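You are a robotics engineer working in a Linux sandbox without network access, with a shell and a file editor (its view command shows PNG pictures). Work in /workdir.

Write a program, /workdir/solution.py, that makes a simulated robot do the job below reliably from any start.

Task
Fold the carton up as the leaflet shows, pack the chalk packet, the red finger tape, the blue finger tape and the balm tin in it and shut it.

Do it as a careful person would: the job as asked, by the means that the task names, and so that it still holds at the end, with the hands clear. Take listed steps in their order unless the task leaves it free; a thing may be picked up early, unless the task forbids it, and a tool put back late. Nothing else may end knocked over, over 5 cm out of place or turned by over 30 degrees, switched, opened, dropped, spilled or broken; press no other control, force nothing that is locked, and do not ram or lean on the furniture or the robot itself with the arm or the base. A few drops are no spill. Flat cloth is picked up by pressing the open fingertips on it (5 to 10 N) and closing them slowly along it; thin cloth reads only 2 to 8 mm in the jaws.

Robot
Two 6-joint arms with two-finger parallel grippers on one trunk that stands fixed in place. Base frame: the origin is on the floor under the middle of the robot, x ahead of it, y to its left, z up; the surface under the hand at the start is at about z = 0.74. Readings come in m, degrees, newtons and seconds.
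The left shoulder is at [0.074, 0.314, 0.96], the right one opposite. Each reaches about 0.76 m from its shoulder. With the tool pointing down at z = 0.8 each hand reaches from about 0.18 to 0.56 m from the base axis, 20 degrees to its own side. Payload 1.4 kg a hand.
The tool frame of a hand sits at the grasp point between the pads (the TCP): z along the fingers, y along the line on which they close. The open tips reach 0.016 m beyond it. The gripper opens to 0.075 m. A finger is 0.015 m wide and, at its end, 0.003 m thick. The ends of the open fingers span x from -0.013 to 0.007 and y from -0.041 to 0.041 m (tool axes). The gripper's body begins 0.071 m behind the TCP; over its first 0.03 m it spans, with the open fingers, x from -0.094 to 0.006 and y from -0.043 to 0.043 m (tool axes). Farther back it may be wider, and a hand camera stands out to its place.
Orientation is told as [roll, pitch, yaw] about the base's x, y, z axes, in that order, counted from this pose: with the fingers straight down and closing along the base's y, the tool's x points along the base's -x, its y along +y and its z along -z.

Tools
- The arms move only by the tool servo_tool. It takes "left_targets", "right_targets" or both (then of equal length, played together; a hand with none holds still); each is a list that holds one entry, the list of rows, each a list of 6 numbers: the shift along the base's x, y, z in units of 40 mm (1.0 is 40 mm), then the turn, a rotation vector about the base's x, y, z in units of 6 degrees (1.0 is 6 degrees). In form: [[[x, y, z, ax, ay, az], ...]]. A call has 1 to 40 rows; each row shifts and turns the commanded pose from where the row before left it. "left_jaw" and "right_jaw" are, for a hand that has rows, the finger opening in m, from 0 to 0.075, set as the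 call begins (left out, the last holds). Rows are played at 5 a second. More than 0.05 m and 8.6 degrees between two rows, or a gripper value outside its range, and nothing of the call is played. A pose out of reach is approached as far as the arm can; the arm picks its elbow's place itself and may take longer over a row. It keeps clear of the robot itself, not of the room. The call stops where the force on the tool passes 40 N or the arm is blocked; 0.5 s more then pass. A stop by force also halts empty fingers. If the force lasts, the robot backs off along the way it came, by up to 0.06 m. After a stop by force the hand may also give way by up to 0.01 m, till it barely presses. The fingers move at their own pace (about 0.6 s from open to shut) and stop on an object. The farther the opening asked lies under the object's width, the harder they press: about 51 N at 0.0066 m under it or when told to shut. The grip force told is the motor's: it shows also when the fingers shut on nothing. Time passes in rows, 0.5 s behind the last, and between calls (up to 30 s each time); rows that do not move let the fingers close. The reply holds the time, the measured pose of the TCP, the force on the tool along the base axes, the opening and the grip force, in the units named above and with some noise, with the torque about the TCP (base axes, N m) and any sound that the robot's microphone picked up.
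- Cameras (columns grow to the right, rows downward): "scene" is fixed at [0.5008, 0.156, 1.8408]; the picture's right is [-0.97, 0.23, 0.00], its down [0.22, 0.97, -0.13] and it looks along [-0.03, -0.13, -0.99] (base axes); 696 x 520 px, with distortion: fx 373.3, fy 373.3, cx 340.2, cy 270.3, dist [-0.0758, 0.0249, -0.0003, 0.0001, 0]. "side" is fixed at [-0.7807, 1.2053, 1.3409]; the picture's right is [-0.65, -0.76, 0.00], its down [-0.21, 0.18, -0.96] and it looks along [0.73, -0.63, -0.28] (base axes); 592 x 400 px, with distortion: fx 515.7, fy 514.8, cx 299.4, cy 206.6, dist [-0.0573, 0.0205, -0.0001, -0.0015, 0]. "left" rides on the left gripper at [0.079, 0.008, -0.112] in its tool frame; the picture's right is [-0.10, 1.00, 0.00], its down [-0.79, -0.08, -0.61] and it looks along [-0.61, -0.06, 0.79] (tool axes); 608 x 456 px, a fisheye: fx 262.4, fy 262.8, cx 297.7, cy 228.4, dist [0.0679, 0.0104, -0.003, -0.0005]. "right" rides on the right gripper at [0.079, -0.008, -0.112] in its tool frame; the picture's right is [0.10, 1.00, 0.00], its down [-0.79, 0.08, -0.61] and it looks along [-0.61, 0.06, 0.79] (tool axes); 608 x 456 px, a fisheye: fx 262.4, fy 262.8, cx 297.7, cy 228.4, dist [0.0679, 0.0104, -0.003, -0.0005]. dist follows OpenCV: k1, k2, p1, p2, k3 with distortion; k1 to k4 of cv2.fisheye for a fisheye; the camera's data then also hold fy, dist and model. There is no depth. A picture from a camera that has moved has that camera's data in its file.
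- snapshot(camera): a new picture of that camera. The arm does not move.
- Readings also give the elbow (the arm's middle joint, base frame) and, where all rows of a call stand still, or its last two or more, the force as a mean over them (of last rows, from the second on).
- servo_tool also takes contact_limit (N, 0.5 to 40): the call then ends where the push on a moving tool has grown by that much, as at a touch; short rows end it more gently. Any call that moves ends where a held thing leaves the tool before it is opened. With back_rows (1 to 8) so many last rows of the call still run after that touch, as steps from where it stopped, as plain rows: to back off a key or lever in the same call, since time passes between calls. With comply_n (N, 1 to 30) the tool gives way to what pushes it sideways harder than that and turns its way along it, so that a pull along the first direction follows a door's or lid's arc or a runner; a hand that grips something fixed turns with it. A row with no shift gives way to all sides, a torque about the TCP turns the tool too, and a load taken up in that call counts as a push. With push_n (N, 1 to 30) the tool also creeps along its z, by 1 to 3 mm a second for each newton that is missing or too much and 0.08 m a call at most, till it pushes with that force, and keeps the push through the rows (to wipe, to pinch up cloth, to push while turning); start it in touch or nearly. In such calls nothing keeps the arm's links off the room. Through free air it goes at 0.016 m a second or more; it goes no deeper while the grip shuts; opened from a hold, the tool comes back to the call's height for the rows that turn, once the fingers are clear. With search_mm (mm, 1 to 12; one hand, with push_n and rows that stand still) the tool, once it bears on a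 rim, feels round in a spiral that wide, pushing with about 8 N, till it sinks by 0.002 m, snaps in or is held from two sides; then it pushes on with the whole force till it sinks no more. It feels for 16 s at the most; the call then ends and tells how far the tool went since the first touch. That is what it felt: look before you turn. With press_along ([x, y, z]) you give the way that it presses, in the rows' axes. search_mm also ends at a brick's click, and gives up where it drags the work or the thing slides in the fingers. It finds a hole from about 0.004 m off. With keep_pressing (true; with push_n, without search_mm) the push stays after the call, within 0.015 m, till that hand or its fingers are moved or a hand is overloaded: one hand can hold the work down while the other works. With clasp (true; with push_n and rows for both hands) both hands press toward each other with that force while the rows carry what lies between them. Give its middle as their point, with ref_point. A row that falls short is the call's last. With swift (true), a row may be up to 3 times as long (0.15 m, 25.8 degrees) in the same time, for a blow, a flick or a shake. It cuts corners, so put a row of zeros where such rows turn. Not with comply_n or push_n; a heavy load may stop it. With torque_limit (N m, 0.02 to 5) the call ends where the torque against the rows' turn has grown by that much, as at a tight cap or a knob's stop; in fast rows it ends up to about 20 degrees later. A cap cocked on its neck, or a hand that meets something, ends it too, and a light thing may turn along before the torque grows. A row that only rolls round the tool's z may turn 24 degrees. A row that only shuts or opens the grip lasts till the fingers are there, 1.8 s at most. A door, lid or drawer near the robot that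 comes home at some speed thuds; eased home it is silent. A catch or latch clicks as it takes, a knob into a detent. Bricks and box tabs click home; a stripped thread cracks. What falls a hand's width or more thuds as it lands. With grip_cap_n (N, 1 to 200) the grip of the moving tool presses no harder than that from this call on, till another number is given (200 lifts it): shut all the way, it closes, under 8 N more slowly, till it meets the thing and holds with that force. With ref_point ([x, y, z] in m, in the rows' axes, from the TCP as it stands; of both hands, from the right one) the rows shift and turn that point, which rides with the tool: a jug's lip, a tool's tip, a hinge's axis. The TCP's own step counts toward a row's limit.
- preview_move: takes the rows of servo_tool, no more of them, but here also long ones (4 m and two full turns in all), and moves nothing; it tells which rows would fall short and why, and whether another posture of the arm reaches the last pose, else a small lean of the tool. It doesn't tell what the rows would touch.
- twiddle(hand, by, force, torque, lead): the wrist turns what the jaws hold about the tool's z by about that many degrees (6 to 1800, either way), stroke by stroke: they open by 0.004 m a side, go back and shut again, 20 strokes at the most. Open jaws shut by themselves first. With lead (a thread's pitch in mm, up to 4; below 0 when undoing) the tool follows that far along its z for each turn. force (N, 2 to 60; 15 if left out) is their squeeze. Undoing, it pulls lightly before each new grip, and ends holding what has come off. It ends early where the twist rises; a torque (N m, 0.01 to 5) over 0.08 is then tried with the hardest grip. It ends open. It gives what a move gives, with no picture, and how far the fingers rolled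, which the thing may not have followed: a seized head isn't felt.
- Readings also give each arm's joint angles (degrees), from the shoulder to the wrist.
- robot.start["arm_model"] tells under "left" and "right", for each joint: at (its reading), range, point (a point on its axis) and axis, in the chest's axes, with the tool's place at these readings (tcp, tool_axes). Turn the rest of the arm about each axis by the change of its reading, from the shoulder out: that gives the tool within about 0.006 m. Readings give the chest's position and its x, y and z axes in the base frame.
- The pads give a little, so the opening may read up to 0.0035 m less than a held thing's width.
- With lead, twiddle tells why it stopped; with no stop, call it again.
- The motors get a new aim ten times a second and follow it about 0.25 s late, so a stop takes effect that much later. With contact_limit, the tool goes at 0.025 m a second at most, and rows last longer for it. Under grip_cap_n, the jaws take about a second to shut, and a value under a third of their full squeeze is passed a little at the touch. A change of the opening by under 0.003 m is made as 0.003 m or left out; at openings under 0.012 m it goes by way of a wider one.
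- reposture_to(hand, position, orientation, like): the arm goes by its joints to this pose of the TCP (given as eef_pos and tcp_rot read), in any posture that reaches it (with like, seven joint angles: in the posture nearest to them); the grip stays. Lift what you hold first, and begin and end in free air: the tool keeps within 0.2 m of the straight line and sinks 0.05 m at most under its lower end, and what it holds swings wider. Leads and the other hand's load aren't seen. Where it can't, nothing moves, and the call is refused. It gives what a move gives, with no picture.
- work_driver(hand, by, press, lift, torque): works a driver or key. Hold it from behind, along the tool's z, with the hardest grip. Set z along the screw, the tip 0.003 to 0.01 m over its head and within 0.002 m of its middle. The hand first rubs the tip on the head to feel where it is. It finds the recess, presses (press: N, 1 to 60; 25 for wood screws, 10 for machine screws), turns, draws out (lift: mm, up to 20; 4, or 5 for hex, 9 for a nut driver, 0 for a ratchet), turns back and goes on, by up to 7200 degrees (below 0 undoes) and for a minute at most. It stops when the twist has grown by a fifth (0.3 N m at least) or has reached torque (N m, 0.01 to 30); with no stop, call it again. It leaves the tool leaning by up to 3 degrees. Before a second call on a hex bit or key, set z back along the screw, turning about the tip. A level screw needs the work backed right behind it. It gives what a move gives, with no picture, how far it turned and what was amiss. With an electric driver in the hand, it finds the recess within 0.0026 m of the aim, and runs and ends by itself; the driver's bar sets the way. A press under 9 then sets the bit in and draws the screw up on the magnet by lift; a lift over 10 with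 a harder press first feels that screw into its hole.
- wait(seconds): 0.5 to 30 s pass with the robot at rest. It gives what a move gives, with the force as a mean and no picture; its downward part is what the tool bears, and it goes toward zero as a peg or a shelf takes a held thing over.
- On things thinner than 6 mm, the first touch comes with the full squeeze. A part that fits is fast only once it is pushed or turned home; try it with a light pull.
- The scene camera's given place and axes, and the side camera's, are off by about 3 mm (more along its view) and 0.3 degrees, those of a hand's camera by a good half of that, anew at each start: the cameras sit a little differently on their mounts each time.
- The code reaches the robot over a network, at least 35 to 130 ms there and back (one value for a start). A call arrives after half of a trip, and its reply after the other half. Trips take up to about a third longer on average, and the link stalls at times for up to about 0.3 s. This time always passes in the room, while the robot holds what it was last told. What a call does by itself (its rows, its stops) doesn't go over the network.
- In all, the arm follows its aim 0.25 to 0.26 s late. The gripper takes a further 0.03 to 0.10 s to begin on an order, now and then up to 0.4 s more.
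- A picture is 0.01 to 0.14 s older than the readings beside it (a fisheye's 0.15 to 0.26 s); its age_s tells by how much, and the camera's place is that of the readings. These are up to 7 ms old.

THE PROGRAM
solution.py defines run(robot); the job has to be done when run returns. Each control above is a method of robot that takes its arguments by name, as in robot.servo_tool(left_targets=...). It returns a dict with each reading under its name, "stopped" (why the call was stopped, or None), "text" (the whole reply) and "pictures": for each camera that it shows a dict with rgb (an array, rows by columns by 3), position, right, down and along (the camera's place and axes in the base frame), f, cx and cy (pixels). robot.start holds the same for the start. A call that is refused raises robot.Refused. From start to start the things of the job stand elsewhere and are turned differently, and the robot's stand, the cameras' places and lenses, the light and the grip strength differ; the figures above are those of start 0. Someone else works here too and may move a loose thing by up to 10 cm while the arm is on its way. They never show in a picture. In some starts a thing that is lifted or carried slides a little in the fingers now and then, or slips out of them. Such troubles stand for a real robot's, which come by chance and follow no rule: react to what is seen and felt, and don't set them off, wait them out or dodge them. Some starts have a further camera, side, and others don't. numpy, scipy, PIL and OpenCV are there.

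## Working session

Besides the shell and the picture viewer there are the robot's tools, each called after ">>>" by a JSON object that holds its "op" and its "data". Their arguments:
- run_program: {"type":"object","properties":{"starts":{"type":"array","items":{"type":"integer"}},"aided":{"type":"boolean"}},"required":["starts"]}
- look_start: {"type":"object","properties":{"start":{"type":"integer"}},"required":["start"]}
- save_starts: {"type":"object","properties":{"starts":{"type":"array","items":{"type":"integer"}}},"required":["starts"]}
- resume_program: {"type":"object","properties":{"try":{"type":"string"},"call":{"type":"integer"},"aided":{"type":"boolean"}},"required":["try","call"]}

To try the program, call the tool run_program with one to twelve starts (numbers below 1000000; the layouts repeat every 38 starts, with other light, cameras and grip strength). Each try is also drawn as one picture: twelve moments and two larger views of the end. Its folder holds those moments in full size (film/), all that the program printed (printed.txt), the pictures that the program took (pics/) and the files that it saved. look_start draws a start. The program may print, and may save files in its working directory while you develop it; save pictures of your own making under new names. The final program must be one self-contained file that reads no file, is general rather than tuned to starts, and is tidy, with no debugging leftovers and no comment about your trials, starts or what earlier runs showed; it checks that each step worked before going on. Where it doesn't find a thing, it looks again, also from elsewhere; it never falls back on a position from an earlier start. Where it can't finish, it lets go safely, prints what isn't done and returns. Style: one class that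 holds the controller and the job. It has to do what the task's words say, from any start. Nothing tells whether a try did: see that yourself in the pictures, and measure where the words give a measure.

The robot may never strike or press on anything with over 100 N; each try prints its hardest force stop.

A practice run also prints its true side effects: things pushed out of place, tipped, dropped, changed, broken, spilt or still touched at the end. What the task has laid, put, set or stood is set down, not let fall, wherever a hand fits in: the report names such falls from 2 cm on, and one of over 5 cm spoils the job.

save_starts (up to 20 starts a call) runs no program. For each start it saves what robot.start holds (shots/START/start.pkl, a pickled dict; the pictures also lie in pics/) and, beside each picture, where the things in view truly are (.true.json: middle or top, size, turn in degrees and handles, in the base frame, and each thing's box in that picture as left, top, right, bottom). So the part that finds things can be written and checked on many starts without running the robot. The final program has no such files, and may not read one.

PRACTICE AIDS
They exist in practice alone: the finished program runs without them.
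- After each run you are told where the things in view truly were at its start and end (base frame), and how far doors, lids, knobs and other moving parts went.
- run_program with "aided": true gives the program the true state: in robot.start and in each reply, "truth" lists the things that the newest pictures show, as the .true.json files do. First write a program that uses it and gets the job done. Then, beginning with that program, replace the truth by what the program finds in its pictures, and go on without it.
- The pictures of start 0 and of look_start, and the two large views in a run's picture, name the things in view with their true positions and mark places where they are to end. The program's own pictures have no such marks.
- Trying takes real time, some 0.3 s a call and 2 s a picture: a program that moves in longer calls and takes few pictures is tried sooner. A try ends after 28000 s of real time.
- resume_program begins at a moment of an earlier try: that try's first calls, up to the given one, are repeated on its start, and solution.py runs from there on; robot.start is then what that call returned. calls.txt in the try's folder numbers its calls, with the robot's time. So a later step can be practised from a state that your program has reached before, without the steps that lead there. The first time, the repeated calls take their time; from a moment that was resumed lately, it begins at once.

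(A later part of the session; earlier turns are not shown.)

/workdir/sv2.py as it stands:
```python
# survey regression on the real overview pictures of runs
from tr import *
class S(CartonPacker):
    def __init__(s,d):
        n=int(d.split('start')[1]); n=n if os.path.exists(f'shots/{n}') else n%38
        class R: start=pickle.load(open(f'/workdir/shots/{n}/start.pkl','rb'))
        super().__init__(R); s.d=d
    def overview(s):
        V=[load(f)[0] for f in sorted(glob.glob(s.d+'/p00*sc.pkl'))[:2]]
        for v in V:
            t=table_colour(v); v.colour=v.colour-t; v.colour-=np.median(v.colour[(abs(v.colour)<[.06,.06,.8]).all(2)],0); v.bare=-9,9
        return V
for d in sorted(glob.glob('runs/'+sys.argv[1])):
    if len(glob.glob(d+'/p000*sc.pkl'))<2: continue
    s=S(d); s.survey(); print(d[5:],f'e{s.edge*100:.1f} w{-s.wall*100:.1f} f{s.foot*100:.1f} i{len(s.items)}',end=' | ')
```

View /workdir/m1.png

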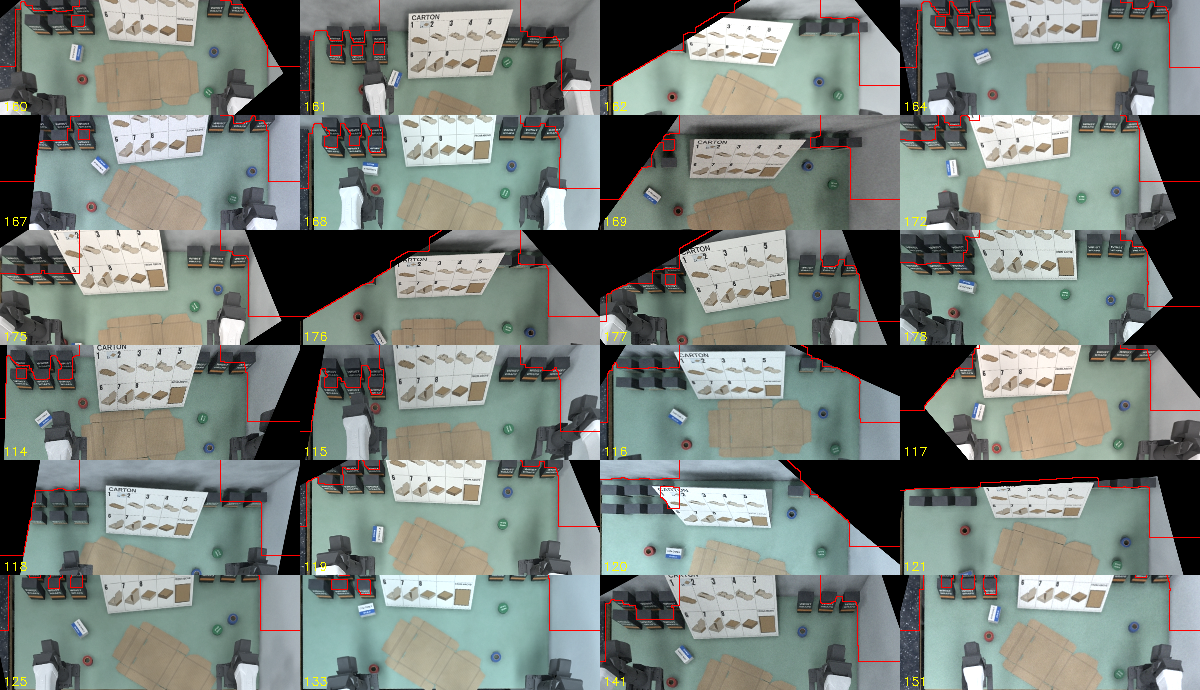

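```bash
cd /workdir && cat sv3.py && cat src/a_shape.py && grep -n "stock\|STOCK" src/*.py
```

```text
import sys; sys.argv=[sys.argv[0],'none']+sys.argv[1:]
exec(open('sv2.py').read())
ims=[]
for d in [x for a in sys.argv[2:] for x in sorted(glob.glob('runs/'+a))]:
    s=S(d); s.survey(); v=s.overview()[1]; px=project(v,TABLE_GRID).astype(np.float32)
    im=cv2.remap(np.ascontiguousarray(v.rgb[...,::-1]),px[...,0],px[...,1],1).astype(float)*1.3
    e=s.stock&~shrunk(s.stock,3); im[e]=(0,0,255)
    ims.append(im[::-1,::-1][15:130].clip(0,255).astype(np.uint8).copy()); cv2.putText(ims[-1],d[-3:],(3,110),0,.4,(0,255,255),1)
sheet(ims,4)
# The blank, as it lies flat: x runs across it, y toward the lid, from the middle of the base.
# A panel hangs on its parent by a crease that lies `crease` metres `outward` from that middle.
Panel = namedtuple("Panel", "parent outward crease width outline")
CARD = 0.003
SIDE_NAMES = {1: "right", -1: "left"}
# Where a crease is worked: a point on it, the way out over the flat card, the card's width, the camera's side.
Crease = namedtuple("Crease", "at out width camera")


def strip(start, end, half_width, half_end=None):
    half_end = half_end or half_width
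    return [(-half_width, start), (half_width, start), (half_end, end), (-half_end, end)]


def blank():
    panels = {
        "base": Panel(None, Y, 0, 0, strip(-0.0815, 0.0815, 0.0965)),
        "front wall": Panel("base", -Y, 0.0815, 0.0492, strip(-0.0815, -0.1307, 0.0965)),
        "wall top": Panel("front wall", -Y, 0.1307, 0.0067, strip(-0.1307, -0.1374, 0.094)),
        "inner wall": Panel("wall top", -Y, 0.1374, 0.0466, strip(-0.1374, -0.1845, 0.094, 0.091)),
        "back wall": Panel("base", Y, 0.0815, 0.049, strip(0.0815, 0.1304, 0.0965)),
        "lid": Panel("back wall", Y, 0.1304, 0.153, strip(0.1304, 0.2835, 0.092)),
        "flap": Panel("lid", Y, 0.2835, 0.0415, strip(0.2835, 0.325, 0.087, 0.076))}
    for sign, name in SIDE_NAMES.items():
        side = f"{name} side"
        for part, panel in {
            side: Panel("base", sign * X, 0.0965, 0.0492, [
                (0.0965, -0.078), (0.1457, -0.078), (0.1457, 0.078), (0.0965, 0.078)]),
            f"{name} front ear": Panel(side, -Y, 0.078, 0.0595, [
                (0.0985, -0.078), (0.1445, -0.078), (0.143, -0.1165), (0.1325, -0.1375), (0.0985, -0.1375)]),
            f"{name} back ear": Panel(side, Y, 0.078, 0.0565, [
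                (0.0985, 0.078), (0.1445, 0.078), (0.143, 0.118), (0.1325, 0.1345), (0.0985, 0.1345)]),
            f"{name} wing": Panel("lid", sign * X, 0.092, 0.0407, [
                (0.092, 0.136), (0.107, 0.144), (0.121, 0.16), (0.1327, 0.181), (0.1327, 0.261), (0.092, 0.276)]),
        }.items():
            panels[part] = panel._replace(outline=[(sign * x, y) for x, y in panel.outline])
    return panels


def prism(outline, low, high):
    return np.array([(x, y, z) for z in (low, high) for x, y in outline])


def faces(outline):
    """The ten planes (normal, offset) that bound a piece of card; some may repeat."""
    corners = prism(outline, 0, 0)[:len(outline)]
    normals = np.cross(np.roll(corners, -1, 0) - corners, UP)
    normals *= np.sign(((corners - corners.mean(0)) * normals).sum(1))[:, None]
    normals /= np.linalg.norm(normals, axis=1)[:, None]
    planes = np.c_[normals, (normals * corners).sum(1)]
    return np.vstack([np.r_[UP, CARD], np.r_[-UP, 0], np.resize(planes, (6, 4))])


def rims(panels, spacing=0.004):
    """Points along both rims of every panel: rows of place, direction and the panel's number."""
    rows = []
    for number, panel in enumerate(panels.values()):
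        for a, b in zip(np.array(panel.outline), np.roll(panel.outline, -1, 0)):
            count = int(np.linalg.norm(b - a) / spacing)
            rows += [[*(a + (b - a) * (k + 0.5) / count), z, *unit(b - a), 0, number]
                     for k in range(count) for z in (0, CARD)]
    return np.array(rows)


PANELS = blank()
PARTS = list(PANELS)
FACES = np.array([faces(panel.outline) for panel in PANELS.values()])
RIMS = rims(PANELS)


def disc(radius):
    return [(radius * cos(angle), radius * sin(angle)) for angle in range(0, 360, 20)]


def ring(colour):
    return [(colour, prism(disc(0.024), 0, 0.02)), ("ground", prism(disc(0.0135), 0.02, 0.02))]


# The things to pack; a slot is given in the base frame's axes, from the middle of the carton.
Item = namedtuple("Item", "solids height radius round hand slot")
ITEMS = {
    "chalk packet": Item([("white", prism(strip(-0.025, 0.025, 0.0375), 0, 0.024)),
                          ("blue", prism(strip(-0.025, -0.008, 0.0375), 0.024, 0.024))],
                         0.024, 0.045, False, "left", (-0.041, -0.029)),
    "red finger tape": Item(ring("red"), 0.02, 0.024, True, "left", (0.043, -0.03)),
    "blue finger tape": Item(ring("blue"), 0.02, 0.024, True, "right", (-0.038, 0.033)),
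    "balm tin": Item([("green", prism(disc(0.025), 0, 0.02))], 0.02, 0.025, True, "right", (0.038, 0.033))}


def hangs_on(part, other):
    return part == other or part is not None and hangs_on(PANELS[part].parent, other)


CARRIES = np.array([[hangs_on(part, other) for other in PARTS] for part in PARTS])


def panel_frames(place, folds):
    """The turns and shifts that take the panels from the flat blank to where they are."""
    turns, shifts = [about(UP, place[2])], [np.r_[place[:2], TABLE]]
    for part in PARTS[1:]:
        panel = PANELS[part]
        turn, shift = turns[PARTS.index(panel.parent)], shifts[PARTS.index(panel.parent)]
        fold = about(np.cross(panel.outward, UP), folds[part])
        pivot = panel.outward * panel.crease + UP * CARD / 2
        turns.append(turn @ fold)
        shifts.append(shift + turn @ (pivot - fold @ pivot))
    return np.array(turns), np.array(shifts)


def card_solids(folds):
    """The carton as coloured solids, in its own frame."""
    turns, shifts = panel_frames(np.zeros(3), folds)
    return [("card", prism(panel.outline, 0, CARD) @ turn.T + shift - TABLE * UP)
            for panel, turn, shift in zip(PANELS.values(), turns, shifts)]


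def first_hit(eye, targets, turns, shifts):
    """The number of the panel that the eye sees in the direction of each target, or -1."""
    normals = np.einsum("pij,pfj->pfi", turns, FACES[..., :3])
    gap = FACES[..., 3] + np.einsum("pfi,pi->pf", normals, shifts - eye)
    rate = (normals.reshape(-1, 3) @ (targets - eye).T).reshape(*gap.shape, -1)
    reach = gap[..., None] / np.where(rate == 0, 1e-12, rate)
    enter, leave = np.where(rate < 0, reach, 0).max(1), np.where(rate >= 0, reach, np.inf).min(1)
    enter[enter >= leave] = np.inf
    return np.where(np.isfinite(enter.min(0)), enter.argmin(0), -1)


def develop(picture):
    """A view: the camera's data, and the logarithms of red over green, blue over green, and brightness."""
    light = np.log(cv2.GaussianBlur(picture["rgb"].astype(np.float32), (0, 0), 0.7) + 2)
    return SimpleNamespace(
        colour=np.dstack([light[..., 0] - light[..., 1], light[..., 2] - light[..., 1], light.mean(2)]),
        eye=np.array(picture["position"], float),
        axes=square(np.array([picture[way] for way in ("right", "down", "along")]).T),
        focal=np.array([picture["f"], picture.get("fy", picture["f"])]), centre=np.array([picture["cx"], picture["cy"]]),
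        dist=picture.get("dist", [0] * 5), fisheye=picture.get("model") == "fisheye")


def table_colour(view):
    """Whatever a camera's cast, the table is the greenest surface ahead of the robot."""
    colours = read(view, project(view, TABLE_GRID[45:90, 60:260])).reshape(3, -1).T
    colours = colours[colours[:, 2] > np.percentile(colours[:, 2], 90) - 1.2]
    green = -colours[:, :2].sum(1)
    return np.median(colours[green >= np.percentile(green, 85)], 0)


def project(view, points):
    """Pixels of points in the base frame."""
    x, y, z = np.moveaxis((points - view.eye) @ view.axes, -1, 0)
    k = view.dist
    if view.fisheye:
        radius = np.hypot(x, y) + 1e-12
        angle = np.arctan2(radius, z)
        scale = angle * np.polyval([*k[::-1], 1], np.minimum(angle, 1.5) ** 2) / radius
        flat = x * scale, y * scale
    else:
        x, y = np.clip([x, y] / np.maximum(z, 1e-3), -2, 2)
        r2 = x * x + y * y
        scale = np.polyval([k[4], k[1], k[0], 1], r2)
        flat = (x * scale + 2 * k[2] * x * y + k[3] * (r2 + 2 * x * x),
                y * scale + 2 * k[3] * x * y + k[2] * (r2 + 2 * y * y))
    return np.stack(flat, -1) * view.focal + view.centre


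def read(view, pixels):
    """Redness, blueness and brightness, against the table's, at a 2-D array of pixels."""
    return np.moveaxis(cv2.remap(view.colour, pixels.astype(np.float32), None, cv2.INTER_LINEAR,
                                 borderValue=(0, 0, -9)), -1, 0)


def ramp(value, zero, one):
    return np.clip((value - zero) / (one - zero), 0, 1)


def warmth(colour):
    """0 on the table, 1 on card."""
    return (colour[0] - colour[1]) / 0.39


def likeness(colour, kind):
    """How much, from 0 to 1, colours look like a kind of surface."""
    red, blue, bright = colour
    if kind == "ground":
        return np.maximum(likeness(colour, "table"), likeness(colour, "card"))
    return ramp(bright, -1.7, -1.4) * {
        "table": lambda: ramp(abs(red), 0.11, 0.07) * ramp(abs(blue), 0.11, 0.07),
        "card": lambda: ramp(warmth(colour), 0.45, 0.7) * ramp(blue + 0.15 * red, 0.05, 0.01),
        "white": lambda: ramp(abs(red - 0.16), 0.1, 0.06) * ramp(blue, 0, 0.04) * ramp(bright, -0.7, -0.45),
        "blue": lambda: ramp(blue - red, 0.17, 0.33),
        "red": lambda: ramp(red, 0.3, 0.5) * ramp(blue + 0.15 * red, 0.01, 0.05),
        "green": lambda: ramp(red, -0.1, -0.2) * ramp(blue, -0.02, -0.07),
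    }[kind]()


def chart(views, kind):
    """Where on the table's grid any of the views shows a kind of surface."""
    return np.max([cv2.blur(likeness(read(view, project(view, TABLE_GRID)), kind), (3, 3)) for view in views], 0) > 0.6


def grown(mask, cells):
    return cv2.dilate(mask.astype(np.uint8), np.ones((cells, cells))) > 0


def shrunk(mask, cells):
    return ~grown(~mask, cells)


def patches(mask, width, depth):
    """Those connected patches of a mask on the table's grid that hold a block of this size, in cells."""
    mask = mask.astype(np.uint8)
    labels = cv2.connectedComponents(mask)[1]
    return np.isin(labels, labels[cv2.erode(mask, np.ones((depth, width)), borderValue=0) > 0])


def match(view, solids, around, centre, span, headings, cell, height=0.0):
    """Where on the table, within span of centre, the view best shows coloured convex solids.

    The solids are (kind, corners), later ones hiding earlier ones, and stand on the kind `around`.
    Returns the score, from 0 to 1, and the place (x, y, heading).
    """
    level = TABLE + height
    middle = np.r_[centre[:2], level]
    shadows = []
    for heading in headings:
        corners = [np.r_[centre[:2], TABLE] + solid @ about(UP, heading).T - view.eye for _, solid in solids]
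        shadows.append([(view.eye + part / np.maximum(part[:, 2:] / (level - view.eye[2]), 0.1) - middle)[:, :2] / cell
                        for part in corners])
    band = max(2, round(0.008 / cell))
    half = np.ceil(np.abs(np.vstack(sum(shadows, []))).max(0).clip(0, 0.4 / cell)).astype(int) + band + 1
    room = np.ceil(np.ones(2) * span / cell).astype(int)
    grid = np.stack(np.meshgrid(*[np.arange(-n, n + 1) * cell for n in half + room], 0), -1)[:, :, 0]
    colour = read(view, project(view, middle + grid))
    kinds = list(dict.fromkeys([around] + [kind for kind, _ in solids]))
    maps = [likeness(colour, kind).astype(np.float32) for kind in kinds]
    best = 0, np.r_[centre[:2], headings[0]]
    for heading, shadow in zip(headings, shadows):
        labels = np.zeros(2 * half[::-1] + 1, np.uint8)
        for (kind, _), outline in zip(solids, shadow):
            hull = cv2.convexHull(np.round((outline + half) * 16).astype(np.int32))
            cv2.fillConvexPoly(labels, hull, kinds.index(kind), shift=4)
        near = cv2.dilate(labels, np.ones((2 * band + 1,) * 2)) > 0
        masks = [((labels == number) & near).astype(np.float32) for number in range(len(kinds))]
        score = np.prod([cv2.matchTemplate(seen, mask / max(1, mask.sum()), cv2.TM_CCORR).clip(0)
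                         for seen, mask in zip(maps, masks)], 0) ** (1 / len(kinds))
        _, top, _, where = cv2.minMaxLoc(score)
        if top > best[0]:
            best = top, np.r_[centre[:2] + (where - room) * cell, heading]
    return best


def seek_rims(view, turns, shifts, reach, parts=PARTS):
    """Find the picture's edges within `reach` pixels of those rims of the parts that should show."""
    rims = RIMS[np.isin(RIMS[:, 6], [PARTS.index(part) for part in parts])]
    owner = rims[:, 6].astype(int)
    points = np.einsum("nij,nj->ni", turns[owner], rims[:, :3]) + shifts[owner]
    along = np.einsum("nij,nj->ni", turns[owner], rims[:, 3:6])
    across = np.cross(points - view.eye, along)
    across /= np.linalg.norm(across, axis=1)[:, None] + 1e-12
    hits = np.array([first_hit(view.eye, points + across * step, turns, shifts) for step in (-3e-4, 3e-4)])
    # Card that faces up is brighter than card that stands; against the table its colour tells.
    facing = turns[:, 2, 2] * np.sign(((view.eye - shifts) * turns[:, :, 2]).sum(1))
    shade, outer = np.diff(np.maximum(facing, 0)[hits], axis=0)[0], (hits < 0).any(0)
    sign = np.where(outer, np.sign(hits[1] - hits[0]), np.sign(shade))
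    keep = (hits == owner).any(0) & (outer | (abs(shade) > 0.4))
    if not keep.any():
        return None
    owner, points, along, outer = owner[keep], points[keep], along[keep], outer[keep]
    across = (across * sign[:, None])[keep]
    pixels = project(view, points)
    normal, tangent = ((project(view, points + 1e-4 * way) - pixels) * 1e4 for way in (across, along))
    scale, length = np.linalg.norm(normal, axis=1), np.linalg.norm(tangent, axis=1) + 1e-9
    steps = np.arange(-reach - 3, reach + 3.1, 0.5)
    line = pixels[:, None] + steps[:, None] * (normal / scale[:, None])[:, None]
    colour = np.mean([read(view, line + k * (tangent / length[:, None])[:, None]) for k in (-1.5, 0, 1.5)], 0)
    card, table = likeness(colour, "card"), likeness(colour, "table")
    behind = view.eye[0] + (points - view.eye)[:, 0] * (view.eye[2] - TABLE) / (view.eye - points)[:, 2]
    on_table = (view.bare[0] < behind) & (behind < view.bare[1])
    beyond = np.where(on_table[:, None], table, ramp(warmth(colour), 0.55, 0.35))
    signal = np.where(outer[:, None], warmth(colour) / 0.5, colour[2] / 0.2)
    slope = signal[:, 9:-3] - signal[:, 3:-9]
    strength = slope * card[:, 12:] * np.where(outer[:, None], beyond, card)[:, :-12]
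    rows, best = np.arange(len(points)), strength.argmax(1)
    before, top, after = (slope[rows, np.clip(best + k, 0, slope.shape[1] - 1)] for k in (-1, 0, 1))
    fine = np.clip(0.5 * (after - before) / np.maximum(2 * top - before - after, 1e-6), -1, 1)
    return SimpleNamespace(
        owner=owner, points=points, across=across, scale=scale, pixels=pixels,
        offset=steps[6:-6][best] + fine / 2, found=ramp(strength[rows, best], 0.3, 0.9),
        clear=np.minimum(np.maximum(card, beyond)[:, 0], np.maximum(card, table)[:, -1]),
        weight=np.minimum(1, length / scale * 1.3))
src/a_head.py:20:STOCK_HEIGHT = 0.104                   # of the boxes that stand at the back of the table
src/b_class.py:13:        self.stock = np.zeros(TABLE_GRID.shape[:2], bool)       # where other things stand at the back
src/c_arm.py:70:        """Whether the hand keeps off the wall, the stock and the leaflet, which leans back from its foot."""
src/c_arm.py:72:        cells = np.rint((points[points[:, 2] < TABLE + STOCK_HEIGHT] - TABLE_GRID[0, 0])[:, :2] / 0.005).astype(int)
src/c_arm.py:75:                and not self.stock[tuple(cells.clip(0, np.subtract(self.stock.shape, 1)).T)].any()
src/d_see.py:139:        """Find the blank, the things, the table's near edge, the wall on the right, the leaflet and the stock."""
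src/d_see.py:153:        self.stock = grown(shrunk(~self.ground & ~grown(paper, 11) & (x > self.edge + 0.3), 9), 11)
```

```bash
cd /workdir && cat src/a_head.py src/b_class.py
```

```text
"""Folds a flat mailer carton, packs four small things into it and shuts it."""
import re
from collections import namedtuple
from itertools import product
from types import SimpleNamespace

import cv2
import numpy as np
from scipy.optimize import least_squares
from scipy.spatial import KDTree
from scipy.spatial.transform import Rotation

HANDS = {"left": 1, "right": -1}       # and the sign of y on their side
X, Y, UP = np.eye(3)
DEGREE = np.pi / 180
TABLE = 0.74
TABLE_MIDDLE = np.array([0.5, 0.05])   # of the part that is searched
TABLE_GRID = np.stack(np.meshgrid(np.arange(0.1, 1, 0.005), np.arange(-0.75, 0.75, 0.005), TABLE,
                                  indexing="ij"), -1)[:, :, 0]
STOCK_HEIGHT = 0.104                   # of the boxes that stand at the back of the table
HOME = np.array([0.29, 0.34, 0.88])    # where the left hand waits; the right one opposite
TIP = np.array([0, 0, 0.016])          # the fingertips, in the tool frame
JAW = 0.075                            # the widest opening
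DOWN = np.diag([-1.0, 1.0, -1.0])      # the tool's axes at roll = pitch = yaw = 0

# The arms: which of the told joints move, and how these give way.
JOINTS = [0, 1, 3, 4, 5, 6]
STIFFNESS = np.array([80.0, 80, 80, 10, 10, 10])               # N m / rad
FRICTION = np.radians([0.33, 1.15, 0.95, 0.9, 0.75, 0.62])       # lag behind the command
FLEX = np.radians([0.12, 0.08, 0.15, 0.55, 0.55, 0.55])        # unread bend per N m
TRUE_POSTURE = np.radians([0, 35, 85, 60, 90, 0])              # where the read TCP is right, whatever the joints' zeros
STRAIGHT_ELBOW = np.radians(18)                                # the arm shakes when it is straighter
GRIPPER_CORNERS = np.array([[-0.044, 0.075, -0.09], [-0.044, -0.075, -0.09], [0.1, 0, -0.12]])
HULL = np.array([[x, y * sign, z] for sign in (1, -1) for x, y, z in (
    *np.linspace((0, 0.041, 0.016), (-0.094, 0.043, -0.071), 9),
    (-0.094, 0, -0.071), (-0.044, 0.062, -0.09), (0.1, 0.018, -0.12), (-0.044, 0.04, -0.24))])
CHEST_FRONT, CHEST_MARGIN = 0.15, 0.01
LINK_MASS = np.array([1.3, 1.0, 0.45, 0.4, 0.7])
# Likely size of an arm's errors: joint zeros, sag, shift and tilt against the scene camera, link lengths, camera mount.
ARM_ERROR = np.r_[np.radians([0.8, 0.8, 0.8, 3, 2, 3]), np.radians([0.1, 0.2, 0.5, 0.5]), [0.007, 0.007, 0.004],
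                  np.radians([0.4] * 2), [0.006] * 2, [0.0015] * 3]

SIGHTS = 24                            # views from which these are learnt
UNEXPLAINED = np.repeat([0.0008, 0.2 * DEGREE], 3)             # what is left of them in a view
FAIR_FIT = 0.43                        # the least share of the carton's rims that a view must bear out

# A point of a path: the tool's `spot` is `at` a place, the tool has the axes `turn`
# and pushes there with `force`.
Way = namedtuple("Way", "at turn force spot", defaults=(np.zeros(3), TIP))


class Fault(Exception):
    """A step did not go as planned."""


class Stopped(Fault):
    """The robot has stopped a move."""


class OutOfReach(Fault):
    """The work would have to lie farther ahead by `shift`, or nearer if that is negative."""

    def __init__(self, hand, shift):
        super().__init__(f"the work is too {'near' if shift > 0 else 'far'} for the {hand} hand")
        self.shift = shift


def sin(degrees):
    return np.sin(np.radians(degrees))


def cos(degrees):
    return np.cos(np.radians(degrees))


def unit(vector):
    return np.asarray(vector, float) / np.linalg.norm(vector)


def wrap(degrees):
    return (degrees + 180) % 360 - 180


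def spin(vector):
    """The rotation matrix of a rotation vector."""
    return Rotation.from_rotvec(vector).as_matrix()


def about(axis, degrees):
    return spin(unit(axis) * np.radians(degrees))


def between(a, b):
    """The rotation vector that turns the axes a into the axes b."""
    return Rotation.from_matrix(b @ a.T).as_rotvec()


def square(matrix):
    """The nearest rotation matrix."""
    u, _, v = np.linalg.svd(matrix)
    return u @ v


def slant(camera, lean=0, way=X, tilt=0):
    """Tool axes with the camera on a given side and the fingers down.

    The fingers then swing toward `way` by `tilt`, and away from the camera's side by `lean`.
    """
    z = unit(way * sin(tilt) - UP * cos(tilt))
    x = unit(camera - z * (z @ camera))
    return about(np.cross(UP, camera), lean) @ np.stack([x, np.cross(z, x), z], 1)


def finger(turn, side, opening):
    """In the tool frame, the tip of the finger that lies toward `side`."""
    return TIP + Y * np.sign(turn[:, 1] @ side) * opening / 2


def hull(way):
    """The outermost points of the hand."""
    return way.at + (HULL - way.spot) @ way.turn.T


def raised(way, level):
    """The way, without its push, lifted till no part of the hand is under the level."""
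    return Way(way.at + UP * max(0, level - hull(way)[:, 2].min()), way.turn, spot=way.spot)


def rising(out, angle):
    """The direction of card that lay along `out` and is folded up by the angle."""
    return out * cos(angle) + UP * sin(angle)

class CartonPacker:
    """The controller and the job."""

    def __init__(self, robot):
        self.robot, self.now = robot, robot.start
        self.arms = {hand: self.make_arm(hand) for hand in HANDS}
        self.lost = set()                       # hands whose commanded pose the robot has changed by itself
        self.clicks = 0
        self.table_colour = {camera: table_colour(develop(robot.start["pictures"][camera])) for camera in ("scene", *HANDS)}
        self.edge = self.wall = -np.inf         # x of the table's near edge, y of the wall on the right
        self.leaflet = np.zeros((0, 3))         # the part of the table that it covers
        self.foot = np.inf                      # the least x of that part
        self.stock = np.zeros(TABLE_GRID.shape[:2], bool)       # where other things stand at the back
        self.place = None                       # of the carton: x, y, heading
        self.folds = dict.fromkeys(PARTS, 0.0)
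        self.locked = []                        # parts that the clicked tabs hold square
        self.misses = 0                         # looks in a row that did not show the carton as expected
        self.items = {}                         # name: place
        for hand in HANDS:
            self.arms[hand].bias = self.chain(hand, TRUE_POSTURE)[2][:3]
            self.take_over(hand)

    def steps(self):
        return [("finding the carton and the things", self.get_bearings),
                ("making room", self.make_room),
                ("folding the sides up", self.fold_sides),
                ("folding the ears in", self.fold_ears),
                ("folding the front wall up and rolling it in", self.fold_front),
                ("creasing the lid's wings and flap", self.crease_lid),
                ("folding the back wall up", self.fold_back),
                ("packing", self.pack),
                ("shutting the lid", self.shut)]

    def work(self):
        """Do the steps in order, and leave the hands clear whatever comes of them."""
        steps = self.steps()
        for number, (_, step) in enumerate(steps):
            try:
                step()
            except Exception as trouble:
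                print(f"Gave up: {trouble}. Not done:", "; ".join(name for name, _ in steps[number:]))
                break
        self.recover()

    def persist(self, failure, look, done, act, tries=4):
        """Look, and act till a look shows that it is done; `act` gets the number of its try."""
        for attempt in range(tries + 1):
            try:
                look()
                if done():
                    return
                if attempt < tries:
                    act(attempt)
            except Fault as fault:
                print("Trying again:", fault)
                self.recover()
        raise Fault(failure)
```

```bash
cd /workdir && cat src/c_arm.py
```

```text
    # ------------------------------------------------------------------ the arms

    def make_arm(self, hand):
        start = self.robot.start
        model = start["arm_model"][hand]
        origin, chest = np.array(start["chest position"]), np.array(start["chest axes"]).T
        return SimpleNamespace(
            zero=np.radians(model["at"])[JOINTS], limits=np.radians(model["range"])[JOINTS],
            points=np.array(model["point"])[JOINTS] @ chest.T + origin,
            axes=np.array([unit(chest @ model["axis"][j]) for j in JOINTS]),
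            tcp=chest @ model["tcp"] + origin, turn=square(chest @ np.array(model["tool_axes"]).T),
            error=np.zeros(len(ARM_ERROR)), droop=np.zeros(6), post=None)

    def chain(self, hand, q):
        """By the told model: TCP, tool axes, Jacobian, and the joints' places and axes."""
        arm = self.arms[hand]
        turn, shift, points, axes = np.eye(3), np.zeros(3), [], []
        for point, axis, step in zip(arm.points, arm.axes, spin(arm.axes * (q - arm.zero)[:, None])):
            points.append(turn @ point + shift)
            axes.append(turn @ axis)
            shift = shift + turn @ (point - step @ point)
            turn = turn @ step
        tcp, points, axes = turn @ arm.tcp + shift, np.array(points), np.array(axes)
        return tcp, turn @ arm.turn, np.vstack([np.cross(axes, tcp - points).T, axes.T]), points, axes

    def true_pose(self, hand, q, error=None):
        """Where the tool truly is when the joints read q."""
        e = self.arms[hand].error if error is None else error
        tcp, turn, _, points, axes = self.chain(hand, q)
        centres = np.vstack([(points[1:4] + points[2:5]) / 2, points[4], tcp + turn @ [-0.044, 0, -0.1]])
        mass = np.cumsum(LINK_MASS[::-1])[::-1]
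        moment = np.cumsum((centres * LINK_MASS[:, None])[::-1], 0)[::-1] - mass[:, None] * points[1:]
        weight = (axes[1:] * np.cross(moment, -9.81 * UP)).sum(1)[:4] - [9, 5, 0.5, 0]
        tcp, turn, _, points, _ = self.chain(hand, q + e[:6] + np.r_[0, e[6:10] * weight, 0])
        tcp = tcp + e[15:17] @ (points[2:4] - points[1:3])
        tilt = spin(np.r_[e[13:15], 0])
        return points[0] + tilt @ (tcp - points[0]) + e[10:13] - self.arms[hand].bias @ e[:6], tilt @ turn

    def elbow(self, hand, q):
        """The elbow's bend as it is read, or as it truly is if that is less."""
        arm = self.arms[hand]
        shoulder, joint, wrist = self.chain(hand, q + arm.error[:6])[3][1:4]
        upper, fore = np.linalg.norm([joint - shoulder, wrist - joint], axis=1)
        spans = np.linalg.norm([wrist - shoulder, wrist - shoulder - arm.bias @ arm.error[:6]], axis=1)
        read, true = np.arccos(np.clip((spans ** 2 - upper ** 2 - fore ** 2) / (2 * upper * fore), -1, 1))
        return q[2] + min(0, true - read)

    def solve(self, hand, tcp, turn, q):
        """The joint readings near q that truly give this pose, or None if it is out of reach."""
        limits = self.arms[hand].limits
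        for _ in range(50):
            here, axes = self.true_pose(hand, q)
            miss = np.r_[tcp - here, 0.2 * between(axes, turn)]
            if np.linalg.norm(miss) < 2e-4:
                return q
            jacobian = self.chain(hand, q)[2] * np.repeat([1, 0.2], 3)[:, None]
            step = np.linalg.solve(jacobian.T @ jacobian + 1e-5 * np.eye(6), jacobian.T @ miss)
            q = np.clip(q + step * min(1, 0.4 / np.abs(step).max()), limits[:, 0] + 0.05, limits[:, 1] - 0.05)
        return None

    def posture(self, hand, way):
        """The usual, elbow-up joint angles for a point of a path, or None."""
        foot = self.arms[hand].points[0]
        heading = np.arctan2(way.at[1] - foot[1], way.at[0] - foot[0])
        first = self.arms[hand].axes[0, 2] * heading
        return self.solve(hand, way.at - way.turn @ way.spot, way.turn,
                          np.r_[first, np.radians([30, 100, 30, 90, 0])])

    def clear_of_room(self, way):
        """Whether the hand keeps off the wall, the stock and the leaflet, which leans back from its foot."""
        points = hull(way)
        cells = np.rint((points[points[:, 2] < TABLE + STOCK_HEIGHT] - TABLE_GRID[0, 0])[:, :2] / 0.005).astype(int)
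        shadow = points[:, :2] - (points[:, 2:] - TABLE) * X[:2]
        return (points[:, 1].min() > self.wall + 0.005
                and not self.stock[tuple(cells.clip(0, np.subtract(self.stock.shape, 1)).T)].any()
                and np.linalg.norm(shadow[:, None] - self.leaflet[:, :2], axis=2).min(initial=1) > 0.004)

    def hindrance(self, hand, ways, elbow=40):
        """What keeps the arm from following the ways in comfort: "reach", "body", or None."""
        arm, q, rows = self.arms[hand], self.posture(hand, ways[0]), []
        tcp, turn = self.chain(hand, arm.command)[:2]
        for way in ways:
            q = None if q is None else self.solve(hand, way.at - way.turn @ way.spot, way.turn, q)
            if q is None or self.elbow(hand, q) < np.radians(elbow) or not self.clear_of_room(way):
                return "reach"
            command = q + way.force @ self.lever(hand, q, way.spot) * (1 / STIFFNESS + FLEX)
            if np.minimum(command - arm.limits[:, 0], arm.limits[:, 1] - command).min() < np.radians(4):
                return "reach"
            to, axes = self.chain(hand, command)[:2]
            to = to - CHEST_MARGIN * X * (to[0] < 0.35)
            if (to + GRIPPER_CORNERS @ axes.T)[:, 0].min() < CHEST_FRONT:
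                return "body"
            rows.append(np.r_[(to - tcp) / 0.04, np.degrees(between(turn, axes)) / 6].tolist())
            tcp, turn = to, axes
        text = self.call("preview_move", **{hand + "_targets": [rows]})["text"]
        return None if "would fall" not in text else "body" if "robot's body" in text else "reach"

    def choose(self, hand, plans, elbow=40):
        """The first of the plans (each a list of ways) that suits the arm."""
        hindrances = []
        for ways in plans:
            hindrances.append(self.hindrance(hand, ways, elbow))
            if not hindrances[-1]:
                return ways
        raise OutOfReach(hand, 0.016 if "body" in hindrances else -0.016)

    def joints(self, hand):
        """The joint readings, sharpened by the finer reading of the tool's pose."""
        q = np.radians(self.now[hand + "_joint angles"])[JOINTS]
        tcp, turn, jacobian, _, _ = self.chain(hand, q)
        read = Rotation.from_euler("xyz", self.now[hand + "_tcp_rot"], degrees=True).as_matrix() @ DOWN
        miss = np.r_[self.now[hand + "_eef_pos"] - tcp, between(turn, read)]
        return q + np.clip(0.5 * np.linalg.lstsq(jacobian, miss, rcond=1e-2)[0], -0.002, 0.002)

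    def load(self, hand):
        """The joint torques that go into pushing on something."""
        arm = self.arms[hand]
        return STIFFNESS * (arm.command - self.joints(hand) - FRICTION * arm.heading - arm.droop)

    def pose(self, hand):
        return self.true_pose(hand, self.joints(hand) - FLEX * self.load(hand))

    def place_of(self, hand, spot=TIP):
        tcp, turn = self.pose(hand)
        return tcp + turn @ spot

    def lever(self, hand, q, spot):
        """The Jacobian of a spot of the tool."""
        _, turn, jacobian, _, _ = self.chain(hand, q + self.arms[hand].error[:6])
        return jacobian[:3] + np.cross(jacobian[3:].T, turn @ spot).T

    def push(self, hand, spot=TIP):
        """The force with which the spot pushes, told mostly by the joints with least friction."""
        weight = 1 / (FRICTION * STIFFNESS)
        lever = self.lever(hand, self.joints(hand), spot)
        return np.linalg.lstsq(lever.T * weight[:, None], self.load(hand) * weight, rcond=None)[0]

    def aim(self, hand, spot=TIP):
        """The last point of the hand's path."""
        tcp, turn = self.true_pose(hand, self.arms[hand].goal)
        return Way(tcp + turn @ spot, turn, self.arms[hand].force, spot)

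    def width(self, hand):
        return self.now[hand + "_width"]

    def call(self, control, **arguments):
        try:
            reply = getattr(self.robot, control)(**arguments)
        except self.robot.Refused as refusal:
            raise Fault(f"{control} was refused: {refusal}") from refusal
        if "left_eef_pos" in reply:
            self.now = reply
        self.clicks += sum(heard.count("click") for heard in re.findall(r"heard:.*", reply["text"]))
        return reply

    def take_over(self, hand):
        """Plan on from where the arm reads, as the robot does after a stop."""
        arm = self.arms[hand]
        arm.goal = arm.command = self.joints(hand)
        arm.heading, arm.force, arm.spot, arm.post = np.zeros(6), np.zeros(3), TIP, None

    def line(self, hand, ways, step, degrees):
        """Rows (joints, force, spot) along straight lines through the ways; joints bridge what is out of reach."""
        q, last = self.arms[hand].goal, self.aim(hand, ways[0].spot)
        rows, skipped = [np.r_[q, last.force, last.spot]], 0
        for way in ways:
            turn = between(last.turn, way.turn)
            count = int(np.ceil(max(np.linalg.norm(way.at - last.at) / step, 1e-3,
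                                    np.degrees(np.linalg.norm(turn)) / degrees,
                                    np.linalg.norm(way.force - last.force) / 3)))
            for part in np.arange(1, count + 1) / count:
                at, force, spot = (last[k] + part * (way[k] - last[k]) for k in (0, 2, 3))
                axes = spin(turn * part) @ last.turn
                q = (self.posture(hand, Way(at, axes, spot=spot)) if skipped
                     else self.solve(hand, at - axes @ spot, axes, rows[-1][:6]))
                if q is not None and self.elbow(hand, q) > STRAIGHT_ELBOW:
                    rows += list(np.linspace(rows[-1], np.r_[q, force, spot], skipped + 2)[1:])
                    skipped = 0
                elif part < 1:
                    skipped += 1
                else:
                    raise Fault(f"the {hand} hand cannot reach {at.round(3)}")
            last = way
        return rows[1:]

    def move(self, paths, step=0.02, degrees=5, jaws=None, cap=None):
        """Move one hand or both along their ways, by at most `step` and `degrees` a row."""
        self.play({hand: self.line(hand, [ways] if isinstance(ways, Way) else ways, step, degrees)
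                   for hand, ways in paths.items()}, jaws, cap)

    def grip(self, hand, opening, cap=None, rows=5):
        arm = self.arms[hand]
        self.play({hand: [np.r_[arm.goal, arm.force, arm.spot]] * rows}, {hand: opening}, cap, ease=False)

    def play(self, plans, jaws=None, cap=None, ease=True):
        """Play planned rows; the command leads them by what friction, droop and the push will take."""
        commands, ends = {}, {}
        longest = max(len(plan) for plan in plans.values())
        beat = np.arange(longest + 3 if ease and longest > 1 else longest)
        pace = np.minimum(1, np.minimum((beat + 1) / 2.5, (len(beat) - beat) / 4)) if ease else np.ones(longest)
        for hand, plan in plans.items():
            arm = self.arms[hand]
            plan = np.array([np.r_[arm.goal, arm.force, arm.spot]] + list(plan))
            along = np.cumsum(pace) / pace.sum() * (len(plan) - 1)
            plan = np.stack([np.interp(along, np.arange(len(plan)), column) for column in plan.T], 1)
            goal, heading, commands[hand] = arm.goal, arm.heading, []
            for q, force, spot in zip(plan[:, :6], plan[:, 6:9], plan[:, 9:]):
                heading, goal = np.clip(heading + (q - goal) / np.radians(0.15), -1, 1), q
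                command = (q + FRICTION * heading + arm.droop
                           + force @ self.lever(hand, q, spot) * (1 / STIFFNESS + FLEX))
                commands[hand].append(np.clip(command, arm.limits[:, 0] + 0.02, arm.limits[:, 1] - 0.02))
            ends[hand] = dict(goal=goal, heading=heading, force=force, spot=spot, post=None)
        extras = {hand + "_jaw": float(np.clip(opening, 0, JAW)) for hand, opening in (jaws or {}).items()}
        self.send(commands, dict(extras, grip_cap_n=cap) if cap else extras)
        for hand, end in ends.items():
            vars(self.arms[hand]).update(end)

    def rows(self, hand, commands):
        """The rows of servo_tool that lead through these commanded joint angles."""
        poses = [self.chain(hand, q)[:2] for q in [self.arms[hand].command, *commands]]
        return np.array([np.r_[(b[0] - a[0]) / 0.04, np.degrees(between(a[1], b[1])) / 6]
                         for a, b in zip(poses, poses[1:])])

    def send(self, commands, extras):
        """Send commanded joint angles to the robot, as many at a time as it takes."""
        hands, stops = list(commands), 0
        todo = np.array(list(commands.values()))
        while todo.shape[1]:
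            rows = np.array([self.rows(hand, part) for hand, part in zip(hands, todo)])
            size = np.maximum(np.linalg.norm(rows[..., :3], axis=2) / 1.2, np.linalg.norm(rows[..., 3:], axis=2) / 1.4)
            split = size.max(0).astype(int) + 1
            count = np.searchsorted(np.cumsum(split), 40, side="right")
            rows = np.repeat(rows[:, :count] / split[:count, None], split[:count], axis=1)
            order = {hand + "_targets": [part.tolist()] for hand, part in zip(hands, rows)}
            if np.abs(rows).max() > 1e-6 and "would fall" in self.call("preview_move", **order)["text"]:
                raise Fault("a move would fall short")
            stopped = self.call("servo_tool", **order, **extras)["stopped"]
            if not stopped:
                for hand, part in zip(hands, todo):
                    self.arms[hand].command = part[count - 1]
                todo = todo[:, count:]
                continue
            # A stop halts both arms where they are. Carry on from there if card has only slid between the
            # fingers, or if an arm that hangs askew counts as blocked although it has arrived.
            self.lost |= set(HANDS)
            stops += 1
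            where = re.search(r"row (\d+) \((\w+) hand", stopped)
            if not where or stops > 4 or not re.search("held thing left|blocked", stopped):
                raise Stopped(stopped)
            todo = todo[:, np.searchsorted(np.cumsum(split), int(where[1])):]
            todo = np.array([todo[hands.index(hand)] if hand in hands else
                             np.tile(self.arms[hand].command, (todo.shape[1], 1)) for hand in HANDS])
            hands = list(HANDS)
            if "blocked" in stopped:
                if abs(todo[hands.index(where[2]), 0] - self.joints(where[2])).max() > 4 * DEGREE:
                    raise Stopped(stopped)
                todo[hands.index(where[2]), 0] = self.joints(where[2])
            for hand in HANDS:
                self.arms[hand].command = self.joints(hand)

    def find_command(self, hand):
        """After a stop, tell the robot anew, in free air, which pose the hand is commanded to."""
        tcp, turn = self.chain(hand, self.arms[hand].command)[:2]
        angles = Rotation.from_matrix(turn @ DOWN.T).as_euler("xyz", degrees=True)
        self.call("reposture_to", hand=hand, position=tcp.tolist(), orientation=angles.tolist(),
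                  like=list(self.now[hand + "_joint angles"]))
        self.lost.discard(hand)

    def lead(self, hand, steps, force, most, slack=0.006):
        """Push something along the steps, (way, direction), with whatever force it turns out to take."""
        for way, direction in steps:
            for _ in range(4):
                self.move({hand: way._replace(force=way.force + force * direction)}, step=0.01)
                lag = (way.at - self.place_of(hand, way.spot)) @ direction
                give = (direction @ self.lever(hand, self.arms[hand].goal, way.spot)) ** 2 @ (1 / STIFFNESS + FLEX)
                spent, force = force == most, np.clip(force + 0.7 * lag / give, 0, most)
                if lag < slack or spent:
                    break
        return force
```

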